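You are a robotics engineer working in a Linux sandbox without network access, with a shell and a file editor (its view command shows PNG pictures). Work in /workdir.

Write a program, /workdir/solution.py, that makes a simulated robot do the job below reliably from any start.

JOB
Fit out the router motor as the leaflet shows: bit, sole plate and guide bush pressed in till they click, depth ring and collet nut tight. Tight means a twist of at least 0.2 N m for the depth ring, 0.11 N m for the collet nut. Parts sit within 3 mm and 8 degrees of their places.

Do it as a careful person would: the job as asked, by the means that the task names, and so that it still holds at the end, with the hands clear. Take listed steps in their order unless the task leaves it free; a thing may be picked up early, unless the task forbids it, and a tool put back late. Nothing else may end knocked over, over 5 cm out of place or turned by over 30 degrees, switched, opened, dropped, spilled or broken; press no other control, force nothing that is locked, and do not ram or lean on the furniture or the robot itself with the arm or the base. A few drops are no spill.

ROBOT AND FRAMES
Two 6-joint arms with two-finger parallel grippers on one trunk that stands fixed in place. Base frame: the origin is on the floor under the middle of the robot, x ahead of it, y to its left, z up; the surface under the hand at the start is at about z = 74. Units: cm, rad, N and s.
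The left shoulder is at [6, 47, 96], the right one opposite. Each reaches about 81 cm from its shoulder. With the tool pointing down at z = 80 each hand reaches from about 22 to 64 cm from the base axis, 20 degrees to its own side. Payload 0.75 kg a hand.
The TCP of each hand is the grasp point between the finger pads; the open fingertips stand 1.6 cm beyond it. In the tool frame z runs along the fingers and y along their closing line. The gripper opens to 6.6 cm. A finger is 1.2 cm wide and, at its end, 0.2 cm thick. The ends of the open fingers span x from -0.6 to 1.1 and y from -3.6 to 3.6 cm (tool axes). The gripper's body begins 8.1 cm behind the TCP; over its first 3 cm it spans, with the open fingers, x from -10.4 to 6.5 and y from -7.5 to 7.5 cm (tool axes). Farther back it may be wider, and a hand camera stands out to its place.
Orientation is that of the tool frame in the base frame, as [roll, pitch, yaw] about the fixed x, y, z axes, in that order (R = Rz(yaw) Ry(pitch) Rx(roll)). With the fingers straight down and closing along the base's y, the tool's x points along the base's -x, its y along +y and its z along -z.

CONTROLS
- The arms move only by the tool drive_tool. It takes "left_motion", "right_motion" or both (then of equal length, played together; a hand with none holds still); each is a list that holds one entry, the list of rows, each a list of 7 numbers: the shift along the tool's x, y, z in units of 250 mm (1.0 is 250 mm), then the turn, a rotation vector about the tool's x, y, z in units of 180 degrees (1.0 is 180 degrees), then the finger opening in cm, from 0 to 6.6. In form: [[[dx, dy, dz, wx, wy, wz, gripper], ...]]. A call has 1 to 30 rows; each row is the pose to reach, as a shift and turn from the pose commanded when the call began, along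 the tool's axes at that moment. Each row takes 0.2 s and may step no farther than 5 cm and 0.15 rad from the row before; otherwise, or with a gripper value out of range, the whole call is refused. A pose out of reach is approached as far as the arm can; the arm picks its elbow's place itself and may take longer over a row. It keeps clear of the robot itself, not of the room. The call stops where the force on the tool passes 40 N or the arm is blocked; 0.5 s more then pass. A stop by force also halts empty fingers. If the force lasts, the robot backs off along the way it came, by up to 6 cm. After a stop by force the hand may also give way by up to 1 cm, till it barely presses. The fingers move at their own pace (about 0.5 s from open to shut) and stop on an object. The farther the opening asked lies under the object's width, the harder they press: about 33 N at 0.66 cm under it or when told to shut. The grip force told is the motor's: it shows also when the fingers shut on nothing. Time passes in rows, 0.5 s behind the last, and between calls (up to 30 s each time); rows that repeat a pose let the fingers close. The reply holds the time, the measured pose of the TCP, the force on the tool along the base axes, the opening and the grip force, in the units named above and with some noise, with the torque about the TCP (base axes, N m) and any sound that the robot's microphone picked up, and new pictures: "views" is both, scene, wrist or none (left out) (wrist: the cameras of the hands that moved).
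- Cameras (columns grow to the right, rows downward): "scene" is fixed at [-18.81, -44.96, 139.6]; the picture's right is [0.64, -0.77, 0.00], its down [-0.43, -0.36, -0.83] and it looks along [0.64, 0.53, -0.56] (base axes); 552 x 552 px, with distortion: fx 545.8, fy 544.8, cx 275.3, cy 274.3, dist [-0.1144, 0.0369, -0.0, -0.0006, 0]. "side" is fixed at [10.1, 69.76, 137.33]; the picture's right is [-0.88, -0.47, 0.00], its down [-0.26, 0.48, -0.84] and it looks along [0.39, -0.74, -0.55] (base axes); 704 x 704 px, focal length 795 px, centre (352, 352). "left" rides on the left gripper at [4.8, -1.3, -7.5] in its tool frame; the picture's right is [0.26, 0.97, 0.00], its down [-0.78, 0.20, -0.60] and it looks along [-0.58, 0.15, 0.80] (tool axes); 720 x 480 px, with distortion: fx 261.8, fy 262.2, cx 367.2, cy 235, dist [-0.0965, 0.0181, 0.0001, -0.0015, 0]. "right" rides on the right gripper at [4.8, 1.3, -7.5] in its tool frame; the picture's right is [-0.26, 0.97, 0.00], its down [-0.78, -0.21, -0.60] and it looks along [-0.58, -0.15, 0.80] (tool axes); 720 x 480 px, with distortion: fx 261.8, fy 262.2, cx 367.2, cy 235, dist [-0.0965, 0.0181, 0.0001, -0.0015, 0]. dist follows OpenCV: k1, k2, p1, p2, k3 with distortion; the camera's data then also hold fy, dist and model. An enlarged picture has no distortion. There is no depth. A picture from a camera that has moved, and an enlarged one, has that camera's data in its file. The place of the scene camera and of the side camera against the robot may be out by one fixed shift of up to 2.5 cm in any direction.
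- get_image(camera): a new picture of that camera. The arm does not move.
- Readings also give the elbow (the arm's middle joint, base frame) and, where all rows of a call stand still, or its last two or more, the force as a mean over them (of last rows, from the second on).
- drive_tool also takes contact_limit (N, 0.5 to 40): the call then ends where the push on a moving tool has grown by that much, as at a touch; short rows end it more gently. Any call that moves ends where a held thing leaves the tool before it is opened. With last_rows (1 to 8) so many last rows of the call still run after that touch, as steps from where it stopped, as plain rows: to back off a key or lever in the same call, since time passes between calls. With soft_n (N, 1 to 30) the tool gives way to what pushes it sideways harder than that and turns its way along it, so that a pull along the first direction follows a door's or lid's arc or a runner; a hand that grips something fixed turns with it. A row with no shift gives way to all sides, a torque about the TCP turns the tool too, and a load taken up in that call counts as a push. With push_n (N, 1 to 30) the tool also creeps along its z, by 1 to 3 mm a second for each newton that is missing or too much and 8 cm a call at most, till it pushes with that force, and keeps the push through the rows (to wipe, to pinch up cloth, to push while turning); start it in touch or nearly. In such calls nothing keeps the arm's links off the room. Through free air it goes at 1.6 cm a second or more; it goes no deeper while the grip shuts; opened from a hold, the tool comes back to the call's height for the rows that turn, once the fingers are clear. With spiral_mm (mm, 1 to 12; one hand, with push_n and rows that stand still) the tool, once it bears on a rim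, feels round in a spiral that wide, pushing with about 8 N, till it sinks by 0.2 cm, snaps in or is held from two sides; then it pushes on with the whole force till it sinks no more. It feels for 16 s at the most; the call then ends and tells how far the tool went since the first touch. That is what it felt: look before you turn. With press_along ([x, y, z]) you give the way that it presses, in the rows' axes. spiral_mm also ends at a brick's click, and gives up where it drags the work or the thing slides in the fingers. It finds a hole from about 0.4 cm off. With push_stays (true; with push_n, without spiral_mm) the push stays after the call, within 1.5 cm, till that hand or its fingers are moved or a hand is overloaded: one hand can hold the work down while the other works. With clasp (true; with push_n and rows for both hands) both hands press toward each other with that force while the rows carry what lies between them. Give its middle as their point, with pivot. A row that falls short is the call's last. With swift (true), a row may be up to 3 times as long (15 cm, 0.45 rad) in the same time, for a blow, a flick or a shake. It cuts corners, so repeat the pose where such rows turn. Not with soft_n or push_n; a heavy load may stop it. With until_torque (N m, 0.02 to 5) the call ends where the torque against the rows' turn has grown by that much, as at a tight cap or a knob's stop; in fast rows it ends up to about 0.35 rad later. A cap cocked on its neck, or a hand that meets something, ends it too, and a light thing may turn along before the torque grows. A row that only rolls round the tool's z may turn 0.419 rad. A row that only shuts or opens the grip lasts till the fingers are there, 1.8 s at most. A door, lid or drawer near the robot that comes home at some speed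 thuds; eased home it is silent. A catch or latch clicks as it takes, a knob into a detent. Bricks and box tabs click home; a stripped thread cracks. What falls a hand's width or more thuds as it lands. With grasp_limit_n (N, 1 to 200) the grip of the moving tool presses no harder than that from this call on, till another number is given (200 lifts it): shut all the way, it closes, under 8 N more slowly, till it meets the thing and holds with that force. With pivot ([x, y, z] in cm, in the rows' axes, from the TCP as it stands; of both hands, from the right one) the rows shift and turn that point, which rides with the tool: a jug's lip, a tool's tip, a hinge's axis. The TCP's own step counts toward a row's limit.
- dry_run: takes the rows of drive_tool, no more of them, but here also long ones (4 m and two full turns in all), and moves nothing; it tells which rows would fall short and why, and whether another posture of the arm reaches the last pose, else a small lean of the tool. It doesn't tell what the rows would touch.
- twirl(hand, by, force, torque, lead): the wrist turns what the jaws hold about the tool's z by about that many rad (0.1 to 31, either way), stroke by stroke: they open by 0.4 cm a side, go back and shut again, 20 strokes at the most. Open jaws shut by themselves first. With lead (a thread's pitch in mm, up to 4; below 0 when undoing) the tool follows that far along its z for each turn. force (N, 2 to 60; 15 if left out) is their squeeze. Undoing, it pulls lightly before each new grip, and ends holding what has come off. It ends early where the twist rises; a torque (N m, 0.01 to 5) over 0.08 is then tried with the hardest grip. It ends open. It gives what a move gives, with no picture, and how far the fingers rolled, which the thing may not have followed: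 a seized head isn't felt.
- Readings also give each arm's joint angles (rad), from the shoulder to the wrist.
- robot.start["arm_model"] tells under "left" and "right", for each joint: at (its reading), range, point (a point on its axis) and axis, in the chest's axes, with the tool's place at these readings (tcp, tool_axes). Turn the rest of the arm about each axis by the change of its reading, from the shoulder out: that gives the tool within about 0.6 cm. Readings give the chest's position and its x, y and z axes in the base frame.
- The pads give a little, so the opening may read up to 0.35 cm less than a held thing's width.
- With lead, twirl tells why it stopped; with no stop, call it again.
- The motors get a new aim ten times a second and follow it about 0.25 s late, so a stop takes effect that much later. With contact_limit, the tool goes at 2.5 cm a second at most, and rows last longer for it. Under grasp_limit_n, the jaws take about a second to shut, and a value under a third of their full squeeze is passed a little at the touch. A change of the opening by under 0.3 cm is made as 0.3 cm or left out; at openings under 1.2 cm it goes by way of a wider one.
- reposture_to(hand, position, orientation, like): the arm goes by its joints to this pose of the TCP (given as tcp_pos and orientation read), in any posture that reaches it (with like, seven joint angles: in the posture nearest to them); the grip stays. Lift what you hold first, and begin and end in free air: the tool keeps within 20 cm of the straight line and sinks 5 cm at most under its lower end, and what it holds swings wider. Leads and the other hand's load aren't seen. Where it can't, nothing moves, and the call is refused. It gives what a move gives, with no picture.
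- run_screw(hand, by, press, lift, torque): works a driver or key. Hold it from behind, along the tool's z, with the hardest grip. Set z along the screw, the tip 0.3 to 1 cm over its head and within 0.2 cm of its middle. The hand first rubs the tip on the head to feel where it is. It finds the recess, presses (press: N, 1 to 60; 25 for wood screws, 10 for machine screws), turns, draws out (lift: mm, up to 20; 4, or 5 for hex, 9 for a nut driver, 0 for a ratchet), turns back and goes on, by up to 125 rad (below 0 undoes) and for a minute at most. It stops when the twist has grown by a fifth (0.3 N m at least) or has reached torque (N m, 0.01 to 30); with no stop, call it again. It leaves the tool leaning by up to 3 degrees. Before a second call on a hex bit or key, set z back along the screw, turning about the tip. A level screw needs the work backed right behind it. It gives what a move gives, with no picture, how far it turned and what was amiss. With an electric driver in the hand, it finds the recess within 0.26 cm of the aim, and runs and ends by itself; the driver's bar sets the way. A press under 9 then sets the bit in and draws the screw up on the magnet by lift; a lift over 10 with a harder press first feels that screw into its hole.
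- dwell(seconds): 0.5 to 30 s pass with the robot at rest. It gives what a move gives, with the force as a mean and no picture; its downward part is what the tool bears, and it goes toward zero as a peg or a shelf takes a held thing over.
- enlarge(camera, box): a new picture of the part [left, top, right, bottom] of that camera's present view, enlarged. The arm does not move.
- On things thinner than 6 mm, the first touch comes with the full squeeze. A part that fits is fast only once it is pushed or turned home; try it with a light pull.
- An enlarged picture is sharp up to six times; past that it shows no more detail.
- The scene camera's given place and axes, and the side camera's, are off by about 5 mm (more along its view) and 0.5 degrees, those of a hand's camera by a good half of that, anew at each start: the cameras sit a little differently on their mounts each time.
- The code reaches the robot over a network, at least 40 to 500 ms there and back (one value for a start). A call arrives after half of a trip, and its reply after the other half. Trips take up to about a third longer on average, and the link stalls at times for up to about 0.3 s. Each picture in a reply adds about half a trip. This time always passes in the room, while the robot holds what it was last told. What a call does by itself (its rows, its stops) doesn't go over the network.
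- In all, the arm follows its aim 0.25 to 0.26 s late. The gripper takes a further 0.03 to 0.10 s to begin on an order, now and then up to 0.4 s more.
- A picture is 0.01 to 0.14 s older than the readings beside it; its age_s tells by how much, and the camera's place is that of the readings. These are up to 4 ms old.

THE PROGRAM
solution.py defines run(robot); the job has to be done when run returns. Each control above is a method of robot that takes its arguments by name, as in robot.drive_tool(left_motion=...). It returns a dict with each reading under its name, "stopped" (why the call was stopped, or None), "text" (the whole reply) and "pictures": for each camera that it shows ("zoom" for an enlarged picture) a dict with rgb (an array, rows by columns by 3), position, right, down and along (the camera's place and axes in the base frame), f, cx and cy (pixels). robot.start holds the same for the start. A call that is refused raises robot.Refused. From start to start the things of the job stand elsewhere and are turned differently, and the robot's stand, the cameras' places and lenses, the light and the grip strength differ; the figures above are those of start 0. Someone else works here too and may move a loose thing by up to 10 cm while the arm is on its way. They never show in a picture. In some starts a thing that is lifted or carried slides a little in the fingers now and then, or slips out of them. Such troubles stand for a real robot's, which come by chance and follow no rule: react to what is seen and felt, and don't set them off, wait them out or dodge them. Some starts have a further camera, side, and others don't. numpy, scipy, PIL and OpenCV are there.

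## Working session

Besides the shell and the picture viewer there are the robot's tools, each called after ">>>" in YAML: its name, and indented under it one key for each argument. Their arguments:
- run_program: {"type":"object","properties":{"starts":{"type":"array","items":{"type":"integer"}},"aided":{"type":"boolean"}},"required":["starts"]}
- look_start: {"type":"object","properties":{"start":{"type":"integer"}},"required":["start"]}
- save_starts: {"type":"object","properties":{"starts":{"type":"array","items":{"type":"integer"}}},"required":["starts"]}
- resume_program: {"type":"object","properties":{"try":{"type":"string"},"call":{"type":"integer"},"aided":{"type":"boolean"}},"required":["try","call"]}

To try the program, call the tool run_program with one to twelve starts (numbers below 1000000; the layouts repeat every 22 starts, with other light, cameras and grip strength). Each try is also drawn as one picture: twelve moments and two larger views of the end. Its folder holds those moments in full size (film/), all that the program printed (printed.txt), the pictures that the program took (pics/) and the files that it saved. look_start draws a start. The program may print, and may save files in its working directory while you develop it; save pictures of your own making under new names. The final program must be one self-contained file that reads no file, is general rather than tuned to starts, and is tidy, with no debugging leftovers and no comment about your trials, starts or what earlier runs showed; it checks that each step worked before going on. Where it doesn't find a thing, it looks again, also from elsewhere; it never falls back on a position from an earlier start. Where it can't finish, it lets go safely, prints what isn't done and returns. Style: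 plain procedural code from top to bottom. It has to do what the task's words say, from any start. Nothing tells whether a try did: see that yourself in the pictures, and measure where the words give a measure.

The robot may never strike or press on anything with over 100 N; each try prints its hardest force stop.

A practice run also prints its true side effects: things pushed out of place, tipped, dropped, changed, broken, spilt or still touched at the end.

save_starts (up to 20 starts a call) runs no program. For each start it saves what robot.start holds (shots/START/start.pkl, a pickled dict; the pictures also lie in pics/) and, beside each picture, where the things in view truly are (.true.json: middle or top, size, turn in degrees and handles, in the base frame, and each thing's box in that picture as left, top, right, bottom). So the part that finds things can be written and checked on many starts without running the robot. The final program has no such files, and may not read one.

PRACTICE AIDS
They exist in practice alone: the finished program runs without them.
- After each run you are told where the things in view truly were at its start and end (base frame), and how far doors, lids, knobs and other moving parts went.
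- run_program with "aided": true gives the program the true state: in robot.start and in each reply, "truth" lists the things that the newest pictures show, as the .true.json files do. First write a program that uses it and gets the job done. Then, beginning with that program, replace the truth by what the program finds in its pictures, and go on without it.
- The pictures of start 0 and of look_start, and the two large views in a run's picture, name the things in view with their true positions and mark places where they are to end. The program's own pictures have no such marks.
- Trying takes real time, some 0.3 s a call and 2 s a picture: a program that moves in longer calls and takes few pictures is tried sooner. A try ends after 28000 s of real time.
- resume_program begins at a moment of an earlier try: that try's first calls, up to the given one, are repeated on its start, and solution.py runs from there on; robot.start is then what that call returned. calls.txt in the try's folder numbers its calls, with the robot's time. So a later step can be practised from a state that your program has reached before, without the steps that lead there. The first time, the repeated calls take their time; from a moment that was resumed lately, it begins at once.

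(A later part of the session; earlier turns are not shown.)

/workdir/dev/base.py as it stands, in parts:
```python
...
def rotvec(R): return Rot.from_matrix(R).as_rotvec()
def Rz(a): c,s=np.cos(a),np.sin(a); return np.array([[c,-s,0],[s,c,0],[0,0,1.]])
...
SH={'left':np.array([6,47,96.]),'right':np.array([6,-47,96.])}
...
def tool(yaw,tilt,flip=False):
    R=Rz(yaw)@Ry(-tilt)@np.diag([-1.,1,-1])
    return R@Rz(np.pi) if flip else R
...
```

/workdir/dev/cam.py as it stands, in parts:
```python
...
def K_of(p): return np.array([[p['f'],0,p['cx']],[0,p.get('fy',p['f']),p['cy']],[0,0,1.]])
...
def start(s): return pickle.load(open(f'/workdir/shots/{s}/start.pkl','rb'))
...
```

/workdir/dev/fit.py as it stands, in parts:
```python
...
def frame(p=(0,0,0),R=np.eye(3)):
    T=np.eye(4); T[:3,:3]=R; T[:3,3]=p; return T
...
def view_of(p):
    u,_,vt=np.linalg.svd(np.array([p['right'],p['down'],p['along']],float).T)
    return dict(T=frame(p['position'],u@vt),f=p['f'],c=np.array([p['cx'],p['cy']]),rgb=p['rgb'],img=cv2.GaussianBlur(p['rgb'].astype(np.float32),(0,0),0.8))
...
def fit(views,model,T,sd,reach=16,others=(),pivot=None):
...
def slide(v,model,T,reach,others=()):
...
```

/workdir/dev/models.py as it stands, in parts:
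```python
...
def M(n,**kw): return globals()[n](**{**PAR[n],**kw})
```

View /workdir/tmp/a.png

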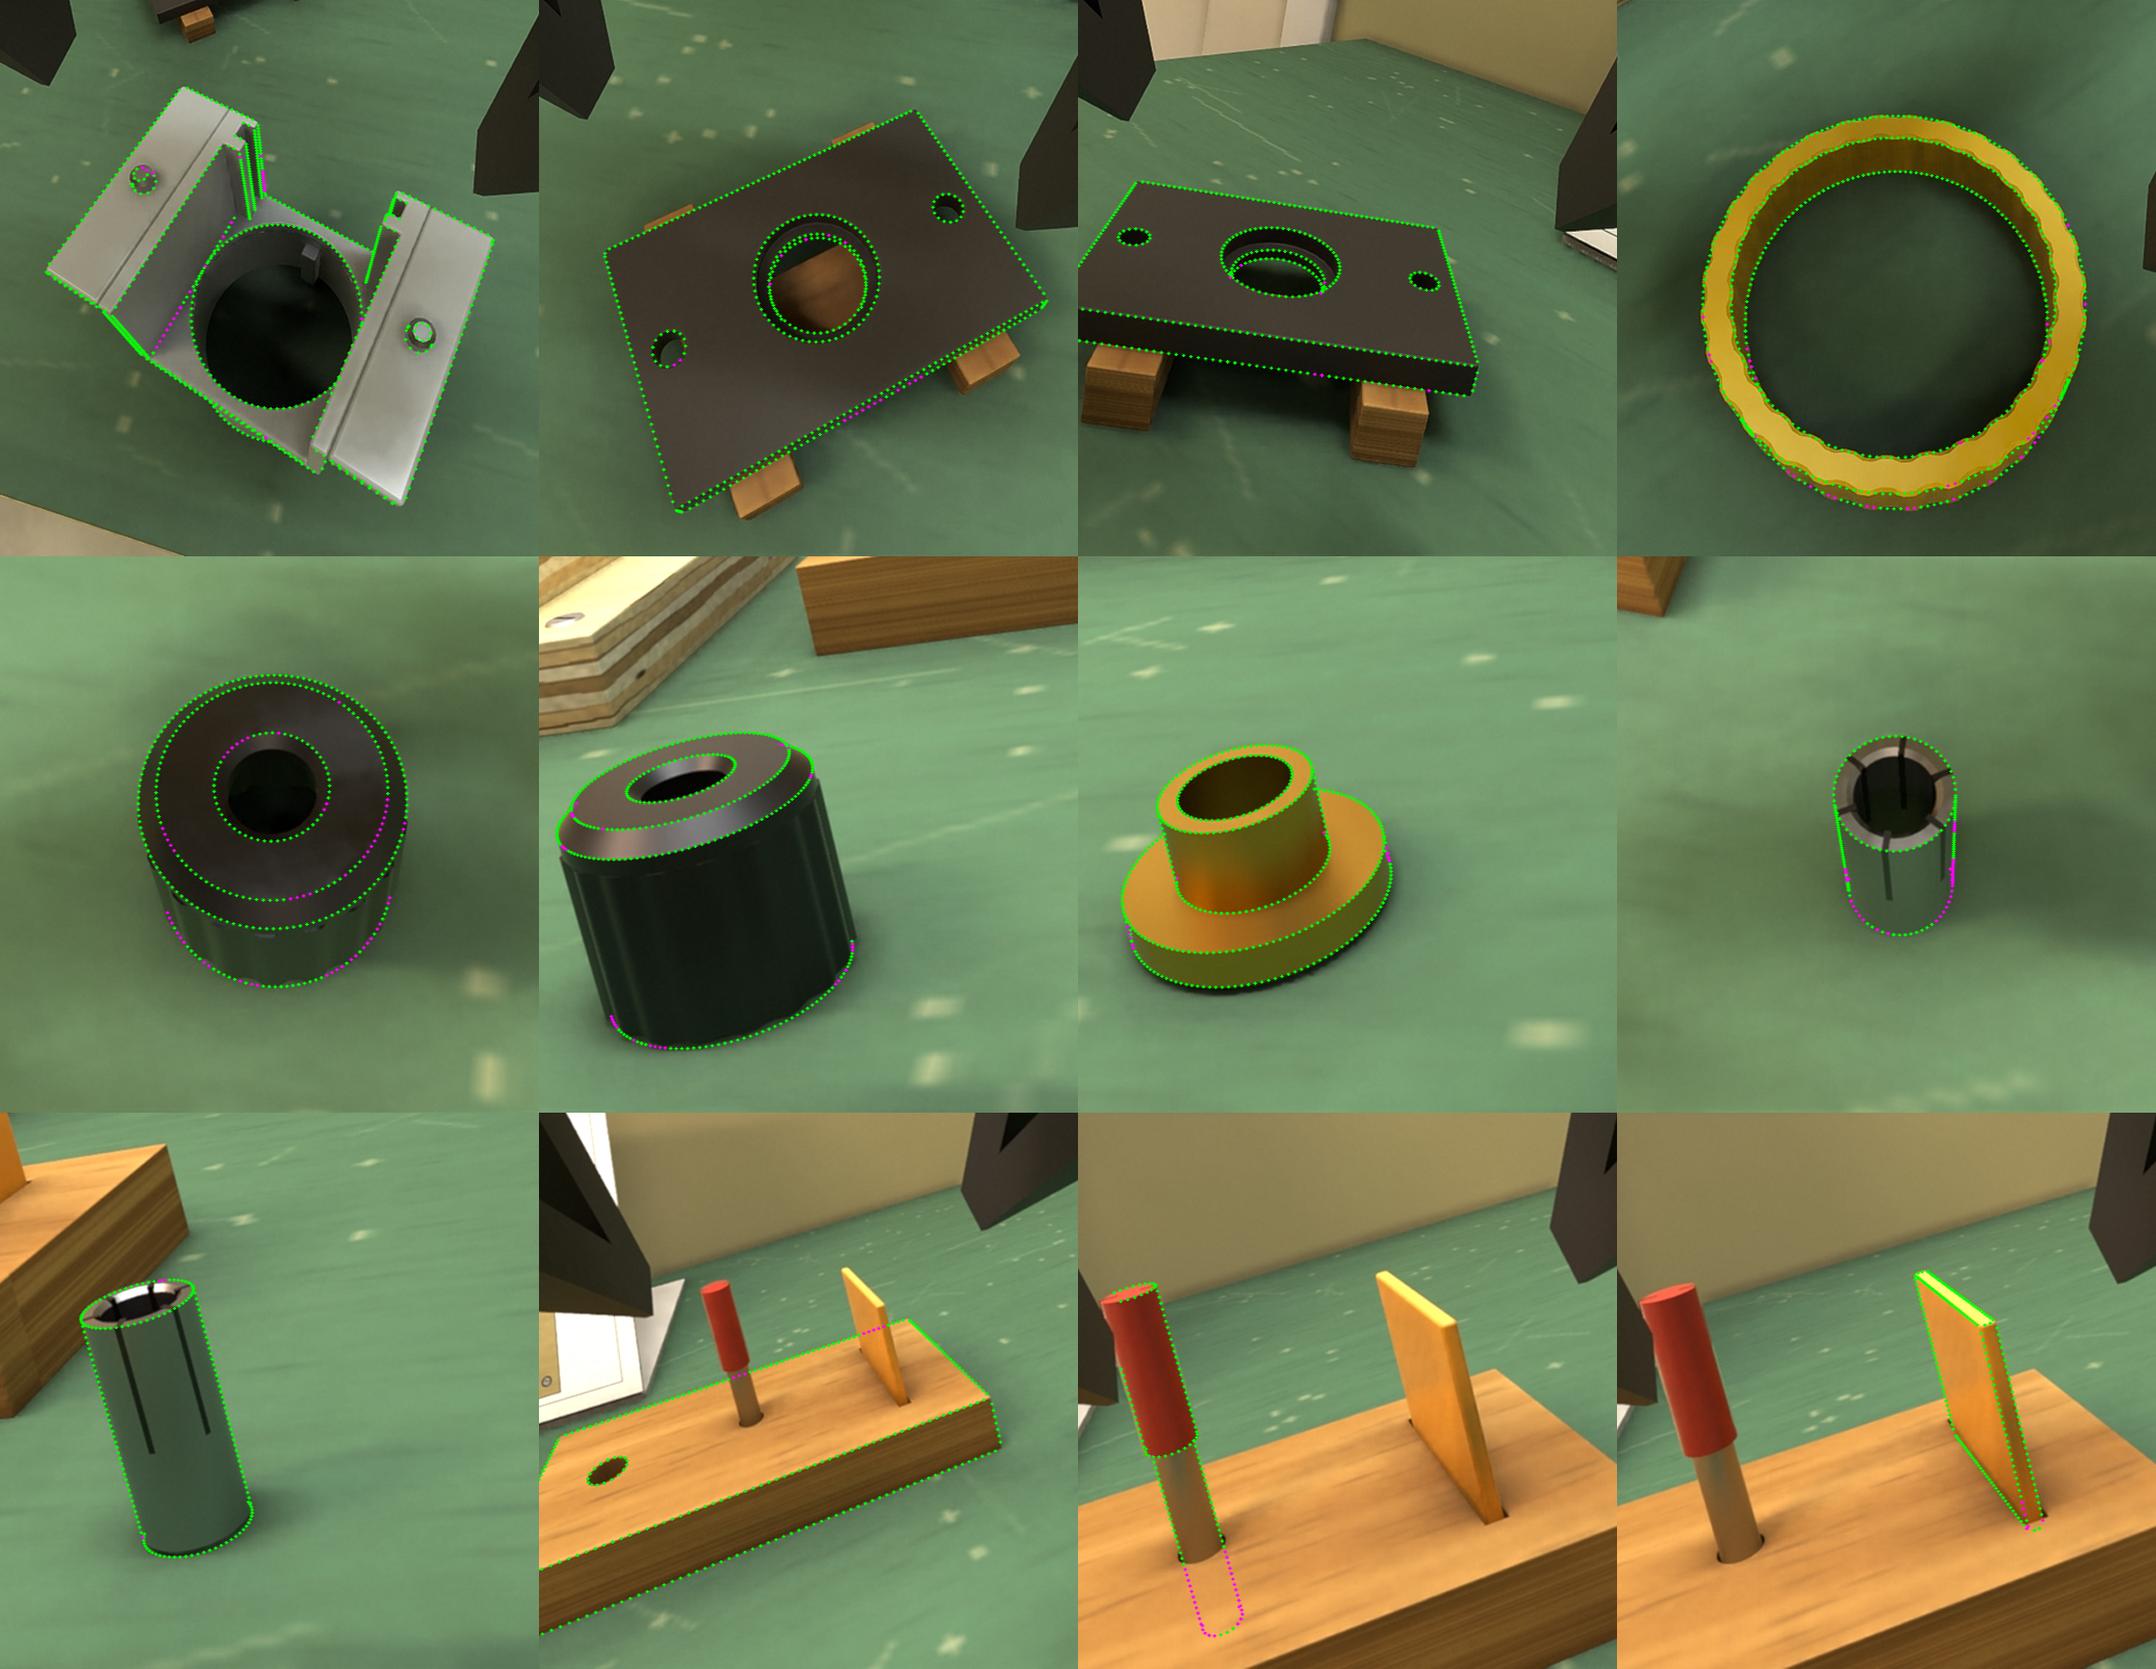

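```bash
cd /workdir; python3 - <<'EOF'
import re
s=open('dev/models.py').read()
for k,v in dict(base='ro=2.9,ri=2.51,h1=3.6,h2=4.13,x0=-2.895,x1=2.895,wi=2.51,wo=2.895,fy=4.49,hf=8.63,ht=9.07,py=3.7,pr=0.295,ph=9.6,s0=-2.7,s1=-2.25,s2=-1.92,sy=2.02,px0=-2.9,px1=2.9',sole='x0=-2.89,x1=2.89,y=4.49,h=0.77,r1=1.5,r2=1.19,hb=0.27,py=3.7,pr=0.375',ring='ro=2.92,ri=2.49,h=1.25',nut='ro=1.3,h=2.2,h1=2.0,r1=1.32,rt=1.125,ri=0.56',collet='r=0.6,h=2.57,ri=0.42',bush='r=1.45,h1=0.39,rc=0.85,ri=0.63,h=1.31').items():
    s=re.sub(r'(?m)^%s=dict\(.*\),'%k,'%s=dict(%s),'%(k,v),s)
open('dev/models.py','w').write(s)
EOF
cat > tmp/t.py <<'EOF'
import sys,time; sys.path.insert(0,'dev')
from ba import *
from base import *
import cam
def und(p):
    q=dict(p)
    if 'dist' in p:
        K=cam.K_of(p); K2=K.copy(); K2[1,1]=K[0,0]; q['rgb']=cv2.undistort(p['rgb'],K,p['dist'],None,K2)
    return view_of(q)
m=M('jig'); out={}
for s in range(22):
    d=cam.start(s); res=[]
    for c in ('scene','side'):
        v=und(d['pictures'][c]); h=cv2.cvtColor(v['rgb'],cv2.COLOR_RGB2HSV)
        mk=((h[...,0]>=7)&(h[...,0]<=16)&(h[...,1]>170)&(h[...,2]>110)).astype(np.uint8)
        n,l,st,ce=cv2.connectedComponentsWithStats(cv2.morphologyEx(mk,cv2.MORPH_OPEN,np.ones((5,5))))
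        best=(0,None)
        for i in 1+np.argsort(-st[1:,4])[:3]:
            r=v['T'][:3,:3]@np.r_[(ce[i]-v['c'])/v['f'],1]; X=v['T'][:3,3]+r*(82-v['T'][2,3])/r[2]
            for yaw in range(-24,25,6):
                T,sc=slide(v,m,frame([X[0],X[1],74],Rz(yaw*D)),24)
                if sc>best[0]: best=(sc,T)
        if best[1] is None: continue
        T,q,C=fit([v],m,best[1],[2,2,2,.01,.01,.1],5); 
        r=T[:3,3]-v['T'][:3,3]; X=v['T'][:3,3]+r*(74-v['T'][2,3])/r[2]
        res.append((q,X[0],X[1],np.degrees(rotvec(T[:3,:3]))[2]))
    res=np.array(res); g=res[res[:,0]>res[:,0].max()-0.08]; out[s]=g.mean(0)[1:]
    print(s,res.round(1).tolist(),'dL %.1f dR %.1f'%(np.hypot(out[s][0]-6,out[s][1]-47),np.hypot(out[s][0]-6,out[s][1]+47)))
pickle.dump(out,open('tmp/jigs.pkl','wb'))
def dist(h,s,off,yaw,t,z):
    x,y,a=out[s]; p=np.r_[x,y,z]+Rz(a*D)@np.r_[off,0]; return np.linalg.norm(p-20*tool((a+yaw)*D,t*D)[:,2]-SH[h])
print('wrist distances: shield R(45,60,75) | sole L (45,55; end grip 55) | base L(60,75) R(60,75)')
for s in out: print(s,np.round([dist('right',s,[-2.5,-1.5],90,t,99) for t in (45,60,75)],1),np.round([dist('left',s,[0,o],-90,t,97.5) for t,o in ((45,.5),(55,.5),(55,3.5))],1),np.round([dist(h,s,[-1,0],0,t,103) for h in('left','right') for t in (60,75)],1))
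EOF
python3 tmp/t.py; grep -E "^[0-9]|base|sole plate" tmp/layouts.txt | awk '{ if ($1 ~ /^[0-9]/) printf "\n%s ", $1; else printf "%s %s%s yaw %s | ", $1,$3,$4,$9 }'
```

```text
0 [[0.8, 47.9, 0.6, -0.4], [0.8, 47.5, 0.6, 0.1]] dL 62.4 dR 63.3
1 [[0.8, 45.3, 9.0, 0.4], [0.8, 45.7, 8.0, 0.2]] dL 55.2 dR 68.1
2 [[0.8, 48.2, 0.3, -0.5], [0.8, 48.0, 0.8, 0.5]] dL 62.7 dR 63.5
3 [[0.8, 47.9, -2.8, 0.1], [0.8, 47.5, -2.1, 0.3]] dL 64.7 dR 61.0
4 [[0.8, 43.8, -1.2, 0.3], [0.7, 44.1, -0.4, 0.3]] dL 61.0 dR 59.8
5 [[0.8, 50.2, 4.6, -0.0], [0.7, 50.7, 4.9, -0.2]] dL 61.3 dR 68.2
6 [[0.8, 48.2, -1.0, 0.4], [0.6, 48.8, -20.3, -5.8]] dL 63.9 dR 62.4
7 [[0.7, 53.8, 8.7, 0.6], [0.8, 53.4, 7.9, 0.1]] dL 61.4 dR 72.6
8 [[0.8, 42.9, 9.3, 0.2], [0.8, 43.2, 10.0, 0.2]] dL 52.6 dR 67.7
9 [[0.8, 42.5, -1.9, 0.7], [0.7, 43.0, -1.7, -0.1]] dL 61.1 dR 58.2
10 [[0.8, 53.5, 2.7, -0.1], [0.8, 52.9, 2.3, -0.0]] dL 64.9 dR 68.4
11 [[0.8, 47.6, -3.0, -0.5], [0.8, 47.9, -0.7, 0.3]] dL 64.2 dR 61.5
12 [[0.8, 58.1, 2.3, -0.4], [0.8, 58.7, 3.8, -0.2]] dL 68.4 dR 72.5
13 [[0.8, 52.0, 4.8, 0.1], [0.8, 52.7, 5.3, -0.5]] dL 62.5 dR 69.7
14 [[0.8, 46.1, 3.4, 0.1]] dL 59.2 dR 64.4
15 [[0.8, 40.5, 10.3, -0.5], [0.5, 41.6, 9.9, 0.1]] dL 50.4 dR 66.9
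16 [[0.8, 47.4, 0.5, 0.6], [0.8, 47.4, 0.5, -0.0]] dL 62.2 dR 63.0
17 [[0.8, 48.2, -1.5, 0.4], [0.6, 47.7, -3.0, -0.3]] dL 64.3 dR 62.1
18 [[0.8, 48.9, 4.9, 0.0], [0.8, 49.2, 4.5, -0.1]] dL 60.3 dR 67.3
19 [[0.8, 48.0, -3.3, -0.4], [0.8, 47.0, -4.4, -0.0]] dL 65.6 dR 59.9
20 [[0.7, 53.8, 0.2, -0.1], [0.6, 54.0, -0.5, 0.5]] dL 67.2 dR 67.0
21 [[0.8, 51.7, -5.4, 0.3], [0.8, 51.2, -4.1, -0.2]] dL 68.9 dR 62.1
wrist distances: shield R(45,60,75) | sole L (45,55; end grip 55) | base L(60,75) R(60,75)
0 [53.4 50.3 48.1] [54.7 52.7 51.1] [54.6 52.5 55.7 53.6]
1 [57.1 53.8 51.4] [48.7 46.8 45.5] [47.2 44.8 61.7 59.9]
2 [53.7 50.6 48.5] [55.1 53.1 51.5] [54.9 52.7 55.8 53.7]
3 [51.7 48.7 46.6] [56.5 54.4 52.7] [57.4 55.3 53.  50.8]
4 [49.9 46.7 44.4] [52.7 50.6 48.8] [54.5 52.5 52.9 50.8]
5 [57.9 54.9 52.7] [54.7 52.8 51.5] [52.5 50.1 60.5 58.4]
6 [52.9 49.9 47.8] [55.9 53.9 52.2] [56.3 54.3 54.4 52.2]
7 [62.1 59.1 57. ] [55.6 53.9 52.8] [51.6 49.1 64.4 62.4]
8 [56.3 52.9 50.5] [46.1 44.2 42.9] [45.2 42.8 61.9 60.2]
9 [48.4 45.2 42.9] [52.5 50.3 48.5] [55.  53.  51.6 49.5]
10 [58.6 55.7 53.7] [58.  56.2 54.8] [55.7 53.4 59.8 57.7]
11 [52.  49.  46.9] [56.2 54.2 52.5] [56.7 54.7 53.7 51.5]
12 [63.  60.2 58.4] [62.1 60.5 59.2] [58.1 55.7 63.  60.8]
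13 [59.5 56.5 54.4] [56.1 54.3 53. ] [53.2 50.8 61.6 59.5]
14 [54.  50.8 48.5] [51.8 49.8 48.3] [51.6 49.4 57.4 55.4]
15 [55.2 51.6 49.1] [44.  42.  40.7] [43.5 41.1 62.  60.4]
16 [53.2 50.1 47.9] [54.5 52.4 50.8] [54.7 52.6 55.4 53.3]
17 [52.7 49.7 47.6] [56.2 54.2 52.5] [56.8 54.7 54.1 51.9]
18 [56.9 53.8 51.6] [53.5 51.6 50.2] [51.8 49.5 59.8 57.8]
19 [50.7 47.7 45.6] [57.3 55.2 53.4] [58.3 56.3 51.9 49.7]
20 [57.7 54.9 53. ] [59.9 58.1 56.5] [58.3 56.  57.9 55.6]
21 [53.4 50.7 48.7] [60.7 58.7 57. ] [60.8 58.8 53.  50.7]

0 router [31.2,23.5, yaw 74.0 | sole [47.4,30.1, yaw -51.0 | 
1 router [38.8,28.1, yaw 55.0 | sole [57.1,39.5, yaw -91.0 | 
2 router [66.5,28.8, yaw -117.0 | sole [50.2,32.1, yaw -65.0 | 
3 router [33.4,6.1, yaw 153.0 | sole [48.4,31.1, yaw -75.0 | 
4 router [34.1,25.1, yaw 76.0 | sole [47.9,31.8, yaw -77.0 | 
5 router [46.1,20.0, yaw 178.0 | sole [50.9,32.5, yaw -88.0 | 
6 router [33.1,4.9, yaw 106.0 | sole [49.7,18.7, yaw -58.0 | 
7 router [46.1,21.6, yaw 108.0 | sole [55.5,40.8, yaw -85.0 | 
8 router [34.9,-10.4, yaw -104.0 | sole [44.6,36.5, yaw -100.0 | 
9 router [45.0,14.9, yaw -98.0 | sole [31.0,26.8, yaw -53.0 | 
10 router [37.0,-0.4, yaw -61.0 | sole [46.9,30.3, yaw -109.0 | 
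11 router [36.8,-16.6, yaw -46.0 | sole [51.7,25.1, yaw -75.0 | 
12 router [42.8,24.6, yaw 24.0 | sole [59.6,27.2, yaw -109.0 | 
13 router [43.4,20.1, yaw -21.0 | sole [58.8,22.4, yaw -60.0 | 
14 router [34.5,17.6, yaw -104.0 | sole [43.9,32.0, yaw -55.0 | 
15 router [33.5,45.2, yaw -139.0 | sole [49.6,38.5, yaw -123.0 | 
16 router [32.4,0.4, yaw 20.0 | sole [49.5,19.2, yaw -100.0 | 
17 router [33.4,-0.4, yaw 46.0 | sole [54.1,25.1, yaw -89.0 | 
18 router [52.2,21.1, yaw 98.0 | sole [36.7,29.8, yaw -71.0 | 
19 router [38.3,20.6, yaw -102.0 | sole [58.6,25.4, yaw -89.0 | 
20 router [47.0,14.9, yaw -57.0 | sole [54.9,27.2, yaw -115.0 | 
21 router [41.9,16.4, yaw 114.0 | sole [52.6,15.6, yaw -98.0 | 
```

```bash
cd /workdir && ls -la . dev tmp runs && cat dev/base.py
```

```text
.:
total 40
drwxr-xr-x  8 agent agent 4096 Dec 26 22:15 .
drwxr-xr-x 22 root  root  4096 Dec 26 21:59 ..
drwxr-xr-x  2 agent agent 4096 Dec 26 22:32 dev
drwxr-xr-x  2 agent agent 4096 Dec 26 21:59 pics
drwxr-xr-x  7 agent agent 4096 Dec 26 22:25 runs
drwxr-xr-x 30 agent agent 4096 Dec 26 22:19 shots
-rw-r--r--  1 agent agent 7388 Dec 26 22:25 solution.py
drwxr-xr-x  3 agent agent 4096 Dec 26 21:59 start0
drwxr-xr-x  2 agent agent 4096 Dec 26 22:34 tmp

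dev:
total 60
drwxr-xr-x 2 agent agent 4096 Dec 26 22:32 .
drwxr-xr-x 8 agent agent 4096 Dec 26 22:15 ..
-rw-r--r-- 1 agent agent 1980 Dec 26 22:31 ba.py
-rw-r--r-- 1 agent agent 4287 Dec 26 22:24 base.py
-rw-r--r-- 1 agent agent 1229 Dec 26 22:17 cam.py
-rw-r--r-- 1 agent agent  949 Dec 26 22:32 ds0.py
-rw-r--r-- 1 agent agent 2342 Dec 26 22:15 exp1.py
-rw-r--r-- 1 agent agent  807 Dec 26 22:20 exp2.py
-rw-r--r-- 1 agent agent 3101 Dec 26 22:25 exp3.py
-rw-r--r-- 1 agent agent 6940 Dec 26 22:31 fit.py
-rw-r--r-- 1 agent agent 1282 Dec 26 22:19 kin.py
-rw-r--r-- 1 agent agent 3875 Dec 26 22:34 models.py
-rw-r--r-- 1 agent agent 1312 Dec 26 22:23 plot.py

runs:
total 28
drwxr-xr-x 7 agent agent 4096 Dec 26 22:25 .
drwxr-xr-x 8 agent agent 4096 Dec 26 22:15 ..
drwxr-xr-x 4 agent agent 4096 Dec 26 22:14 003_start0
drwxr-xr-x 4 agent agent 4096 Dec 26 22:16 004_start0
drwxr-xr-x 4 agent agent 4096 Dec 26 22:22 006_start0
drwxr-xr-x 4 agent agent 4096 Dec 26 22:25 007_start0
drwxr-xr-x 4 agent agent 4096 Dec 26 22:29 008_start0

tmp:
total 23260
drwxr-xr-x 2 agent agent    4096 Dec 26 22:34 .
drwxr-xr-x 8 agent agent    4096 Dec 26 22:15 ..
-rw-r--r-- 1 agent agent 3800745 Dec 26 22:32 a.png
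-rw-r--r-- 1 agent agent   11512 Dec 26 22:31 cal0.pkl
-rw-r--r-- 1 agent agent 3976110 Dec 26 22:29 g.png
-rw-r--r-- 1 agent agent    1354 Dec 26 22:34 jigs.pkl
-rw-r--r-- 1 agent agent 3969075 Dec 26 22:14 l1.png
-rw-r--r-- 1 agent agent 3609862 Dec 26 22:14 l2.png
-rw-r--r-- 1 agent agent   16272 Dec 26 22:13 layouts.txt
-rw-r--r-- 1 agent agent  467556 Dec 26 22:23 p.png
-rw-r--r-- 1 agent agent 4363007 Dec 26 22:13 scenes0.png
-rw-r--r-- 1 agent agent 3568706 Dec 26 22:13 scenes1.png
-rw-r--r-- 1 agent agent    1922 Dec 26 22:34 t.py
import numpy as np, cv2, pickle, time
from scipy.spatial.transform import Rotation as Rot
np.set_printoptions(suppress=True,precision=3,linewidth=200)
LOG=[]
def rot(v): return Rot.from_rotvec(v).as_matrix()
def rotvec(R): return Rot.from_matrix(R).as_rotvec()
def Rz(a): c,s=np.cos(a),np.sin(a); return np.array([[c,-s,0],[s,c,0],[0,0,1.]])
def Ry(a): c,s=np.cos(a),np.sin(a); return np.array([[c,0,s],[0,1.,0],[-s,0,c]])
def Rx(a): c,s=np.cos(a),np.sin(a); return np.array([[1.,0,0],[0,c,-s],[0,s,c]])
D=np.pi/180
def R_of(r,h): return Rot.from_euler('xyz', r[h+'_orientation']).as_matrix()
SH={'left':np.array([6,47,96.]),'right':np.array([6,-47,96.])}
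SG={'left':np.array([-1,1,1,-1,1,-1.]),'right':np.ones(6)}
def fk(h,q,full=False):
    R=np.eye(3); p=SH[h].copy(); P=[];A=[]
    for i,(f,a,t) in enumerate([(Rz,2,(0,0,0)),(Ry,1,(5.955,0,30)),(Ry,1,(0,0,20)),(Rz,2,(0,0,10)),(Ry,1,(0,0,10)),(Rz,2,(0,0,9.98))]):
        P.append(p); A.append(R[:,a]); R=R@f(q[i]); p=p+R@np.array(t,float)
    if full:
        P=np.array(P);A=np.array(A); return p,R,np.vstack([np.cross(A,p-P).T,A.T]),P,A
    return p,R
def ik(h,p,R,like):
    w=p-19.98*R[:,2]-SH[h]; q1=np.arctan2(w[1],w[0]); r=np.hypot(w[0],w[1]); d=np.linalg.norm(w)
    a=np.hypot(5.955,30); off=np.arctan2(5.955,30); c=(d*d-a*a-900)/(60*a)
    if abs(c)>1: return None
    e=np.arccos(c); q2=np.arctan2(r,w[2])-np.arctan2(30*np.sin(e),a+30*np.cos(e))-off; q3=e+off
    M=(Rz(q1)@Ry(q2+q3)).T@R
    q5=np.arccos(np.clip(M[2,2],-1,1)); q4=np.arctan2(M[1,2],M[0,2]); q6=np.arctan2(M[2,1],-M[2,0])
    best=None
    for s in ((q4,q5,q6),(q4+np.pi,-q5,q6+np.pi)):
        q=np.array([q1,q2,q3,*s]); q=like+(q-like+np.pi)%(2*np.pi)-np.pi
        if best is None or np.abs(q-like).sum()<np.abs(best-like).sum(): best=q
    return best
def q_of(r,h):
    q=np.array(r[h+'_joint angles'])[[0,1,3,4,5,6]]*SG[h]; return q
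def tool(yaw,tilt,flip=False):
    R=Rz(yaw)@Ry(-tilt)@np.diag([-1.,1,-1])
    return R@Rz(np.pi) if flip else R
class Arm:
    def __init__(s,robot,h):
        s.robot=robot; s.h=h; s.r=robot.start; s.p=np.array(robot.start[h+'_tcp_pos']); s.R=R_of(robot.start,h); s.g=6.6
    def post(s,p,R,like=None):
        p=np.array(p,float)
        q=ik(s.h,p,R,q_of(s.r,s.h) if like is None else like)*SG[s.h]
        r=s.robot.reposture_to(hand=s.h,position=[float(x) for x in p],orientation=[float(x) for x in Rot.from_matrix(R).as_euler('xyz')],like=[float(x) for x in np.insert(q,2,0)])
        s.p=p;s.R=R;s.r=r; LOG.append(dict(h=s.h,p=p,R=R,r=r,tag='post')); s.show('post'); return r
    def show(s,tag):
        r=s.r; e=np.array(r[s.h+'_tcp_pos'])-s.p; ew=np.degrees(rotvec(R_of(r,s.h)@s.R.T))
        print(tag,s.h,'cmd',s.p.round(2),'err',e.round(2),ew.round(2),'F',r[s.h+'_force'],r[s.h+'_torque'],r['stopped'],'t',r['time'],[ (k,v) for k,v in r.items() if 'reach' in k or 'sound' in k])
    def go(s,p,R=None,g=None,views='none',step=2.5,hold=0,tag='',quiet=False,**kw):
        p=np.array(p,float); R=s.R if R is None else R
        if g is not None: s.g=g
        d=s.R.T@(p-s.p); w=rotvec(s.R.T@R)
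        n=int(max(1,np.ceil(np.linalg.norm(d)/step*1.5),np.ceil(np.linalg.norm(w)/0.14*1.5)))
        n=min(n,30-hold)
        t=np.arange(1,n+1)/n; t=t*t*(3-2*t)
        rows=[list(d*k/25)+list(w*k/np.pi)+[s.g] for k in list(t)+[1]*hold]
        r=s.robot.drive_tool(**{s.h+'_motion':[[[float(x) for x in row] for row in rows]]},views=views,**kw)
        s.p=p; s.R=R; s.r=r
        if not quiet: s.show(tag)
        LOG.append(dict(h=s.h,p=p,R=R,r=r,tag=tag))
        return r
QLO=np.array([-3.05,-1.81,0.04,-3.05,-1.83,-3.05]); QHI=np.array([3.05,1.22,3.1,3.05,2.19,3.05])
def box_for(pic,h,r,X,rad):
    # picture box around point X (base frame) of radius rad for hand h at reading r
    R=R_of(r,h); p=np.array(r[h+'_tcp_pos'])
    s=pic; R0=R_of(START,h); p0=np.array(START[h+'_tcp_pos'])
    Rc=R@R0.T@np.array([s['right'],s['down'],s['along']]).T; c=p+R@R0.T@(s['position']-p0)
    x=Rc.T@(np.array(X,float)-c)
    K=np.array([[s['f'],0,s['cx']],[0,s['fy'],s['cy']],[0,0,1]])
    u=cv2.projectPoints(x[None],np.zeros(3),np.zeros(3),K,s['dist'])[0].ravel()
    hh=float(np.clip(s['f']*rad/x[2],40,240)); u=np.clip(u,hh,[720-hh,480-hh])
    return [int(u[0]-hh),int(u[1]-hh),int(u[0]+hh),int(u[1]+hh)]
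```

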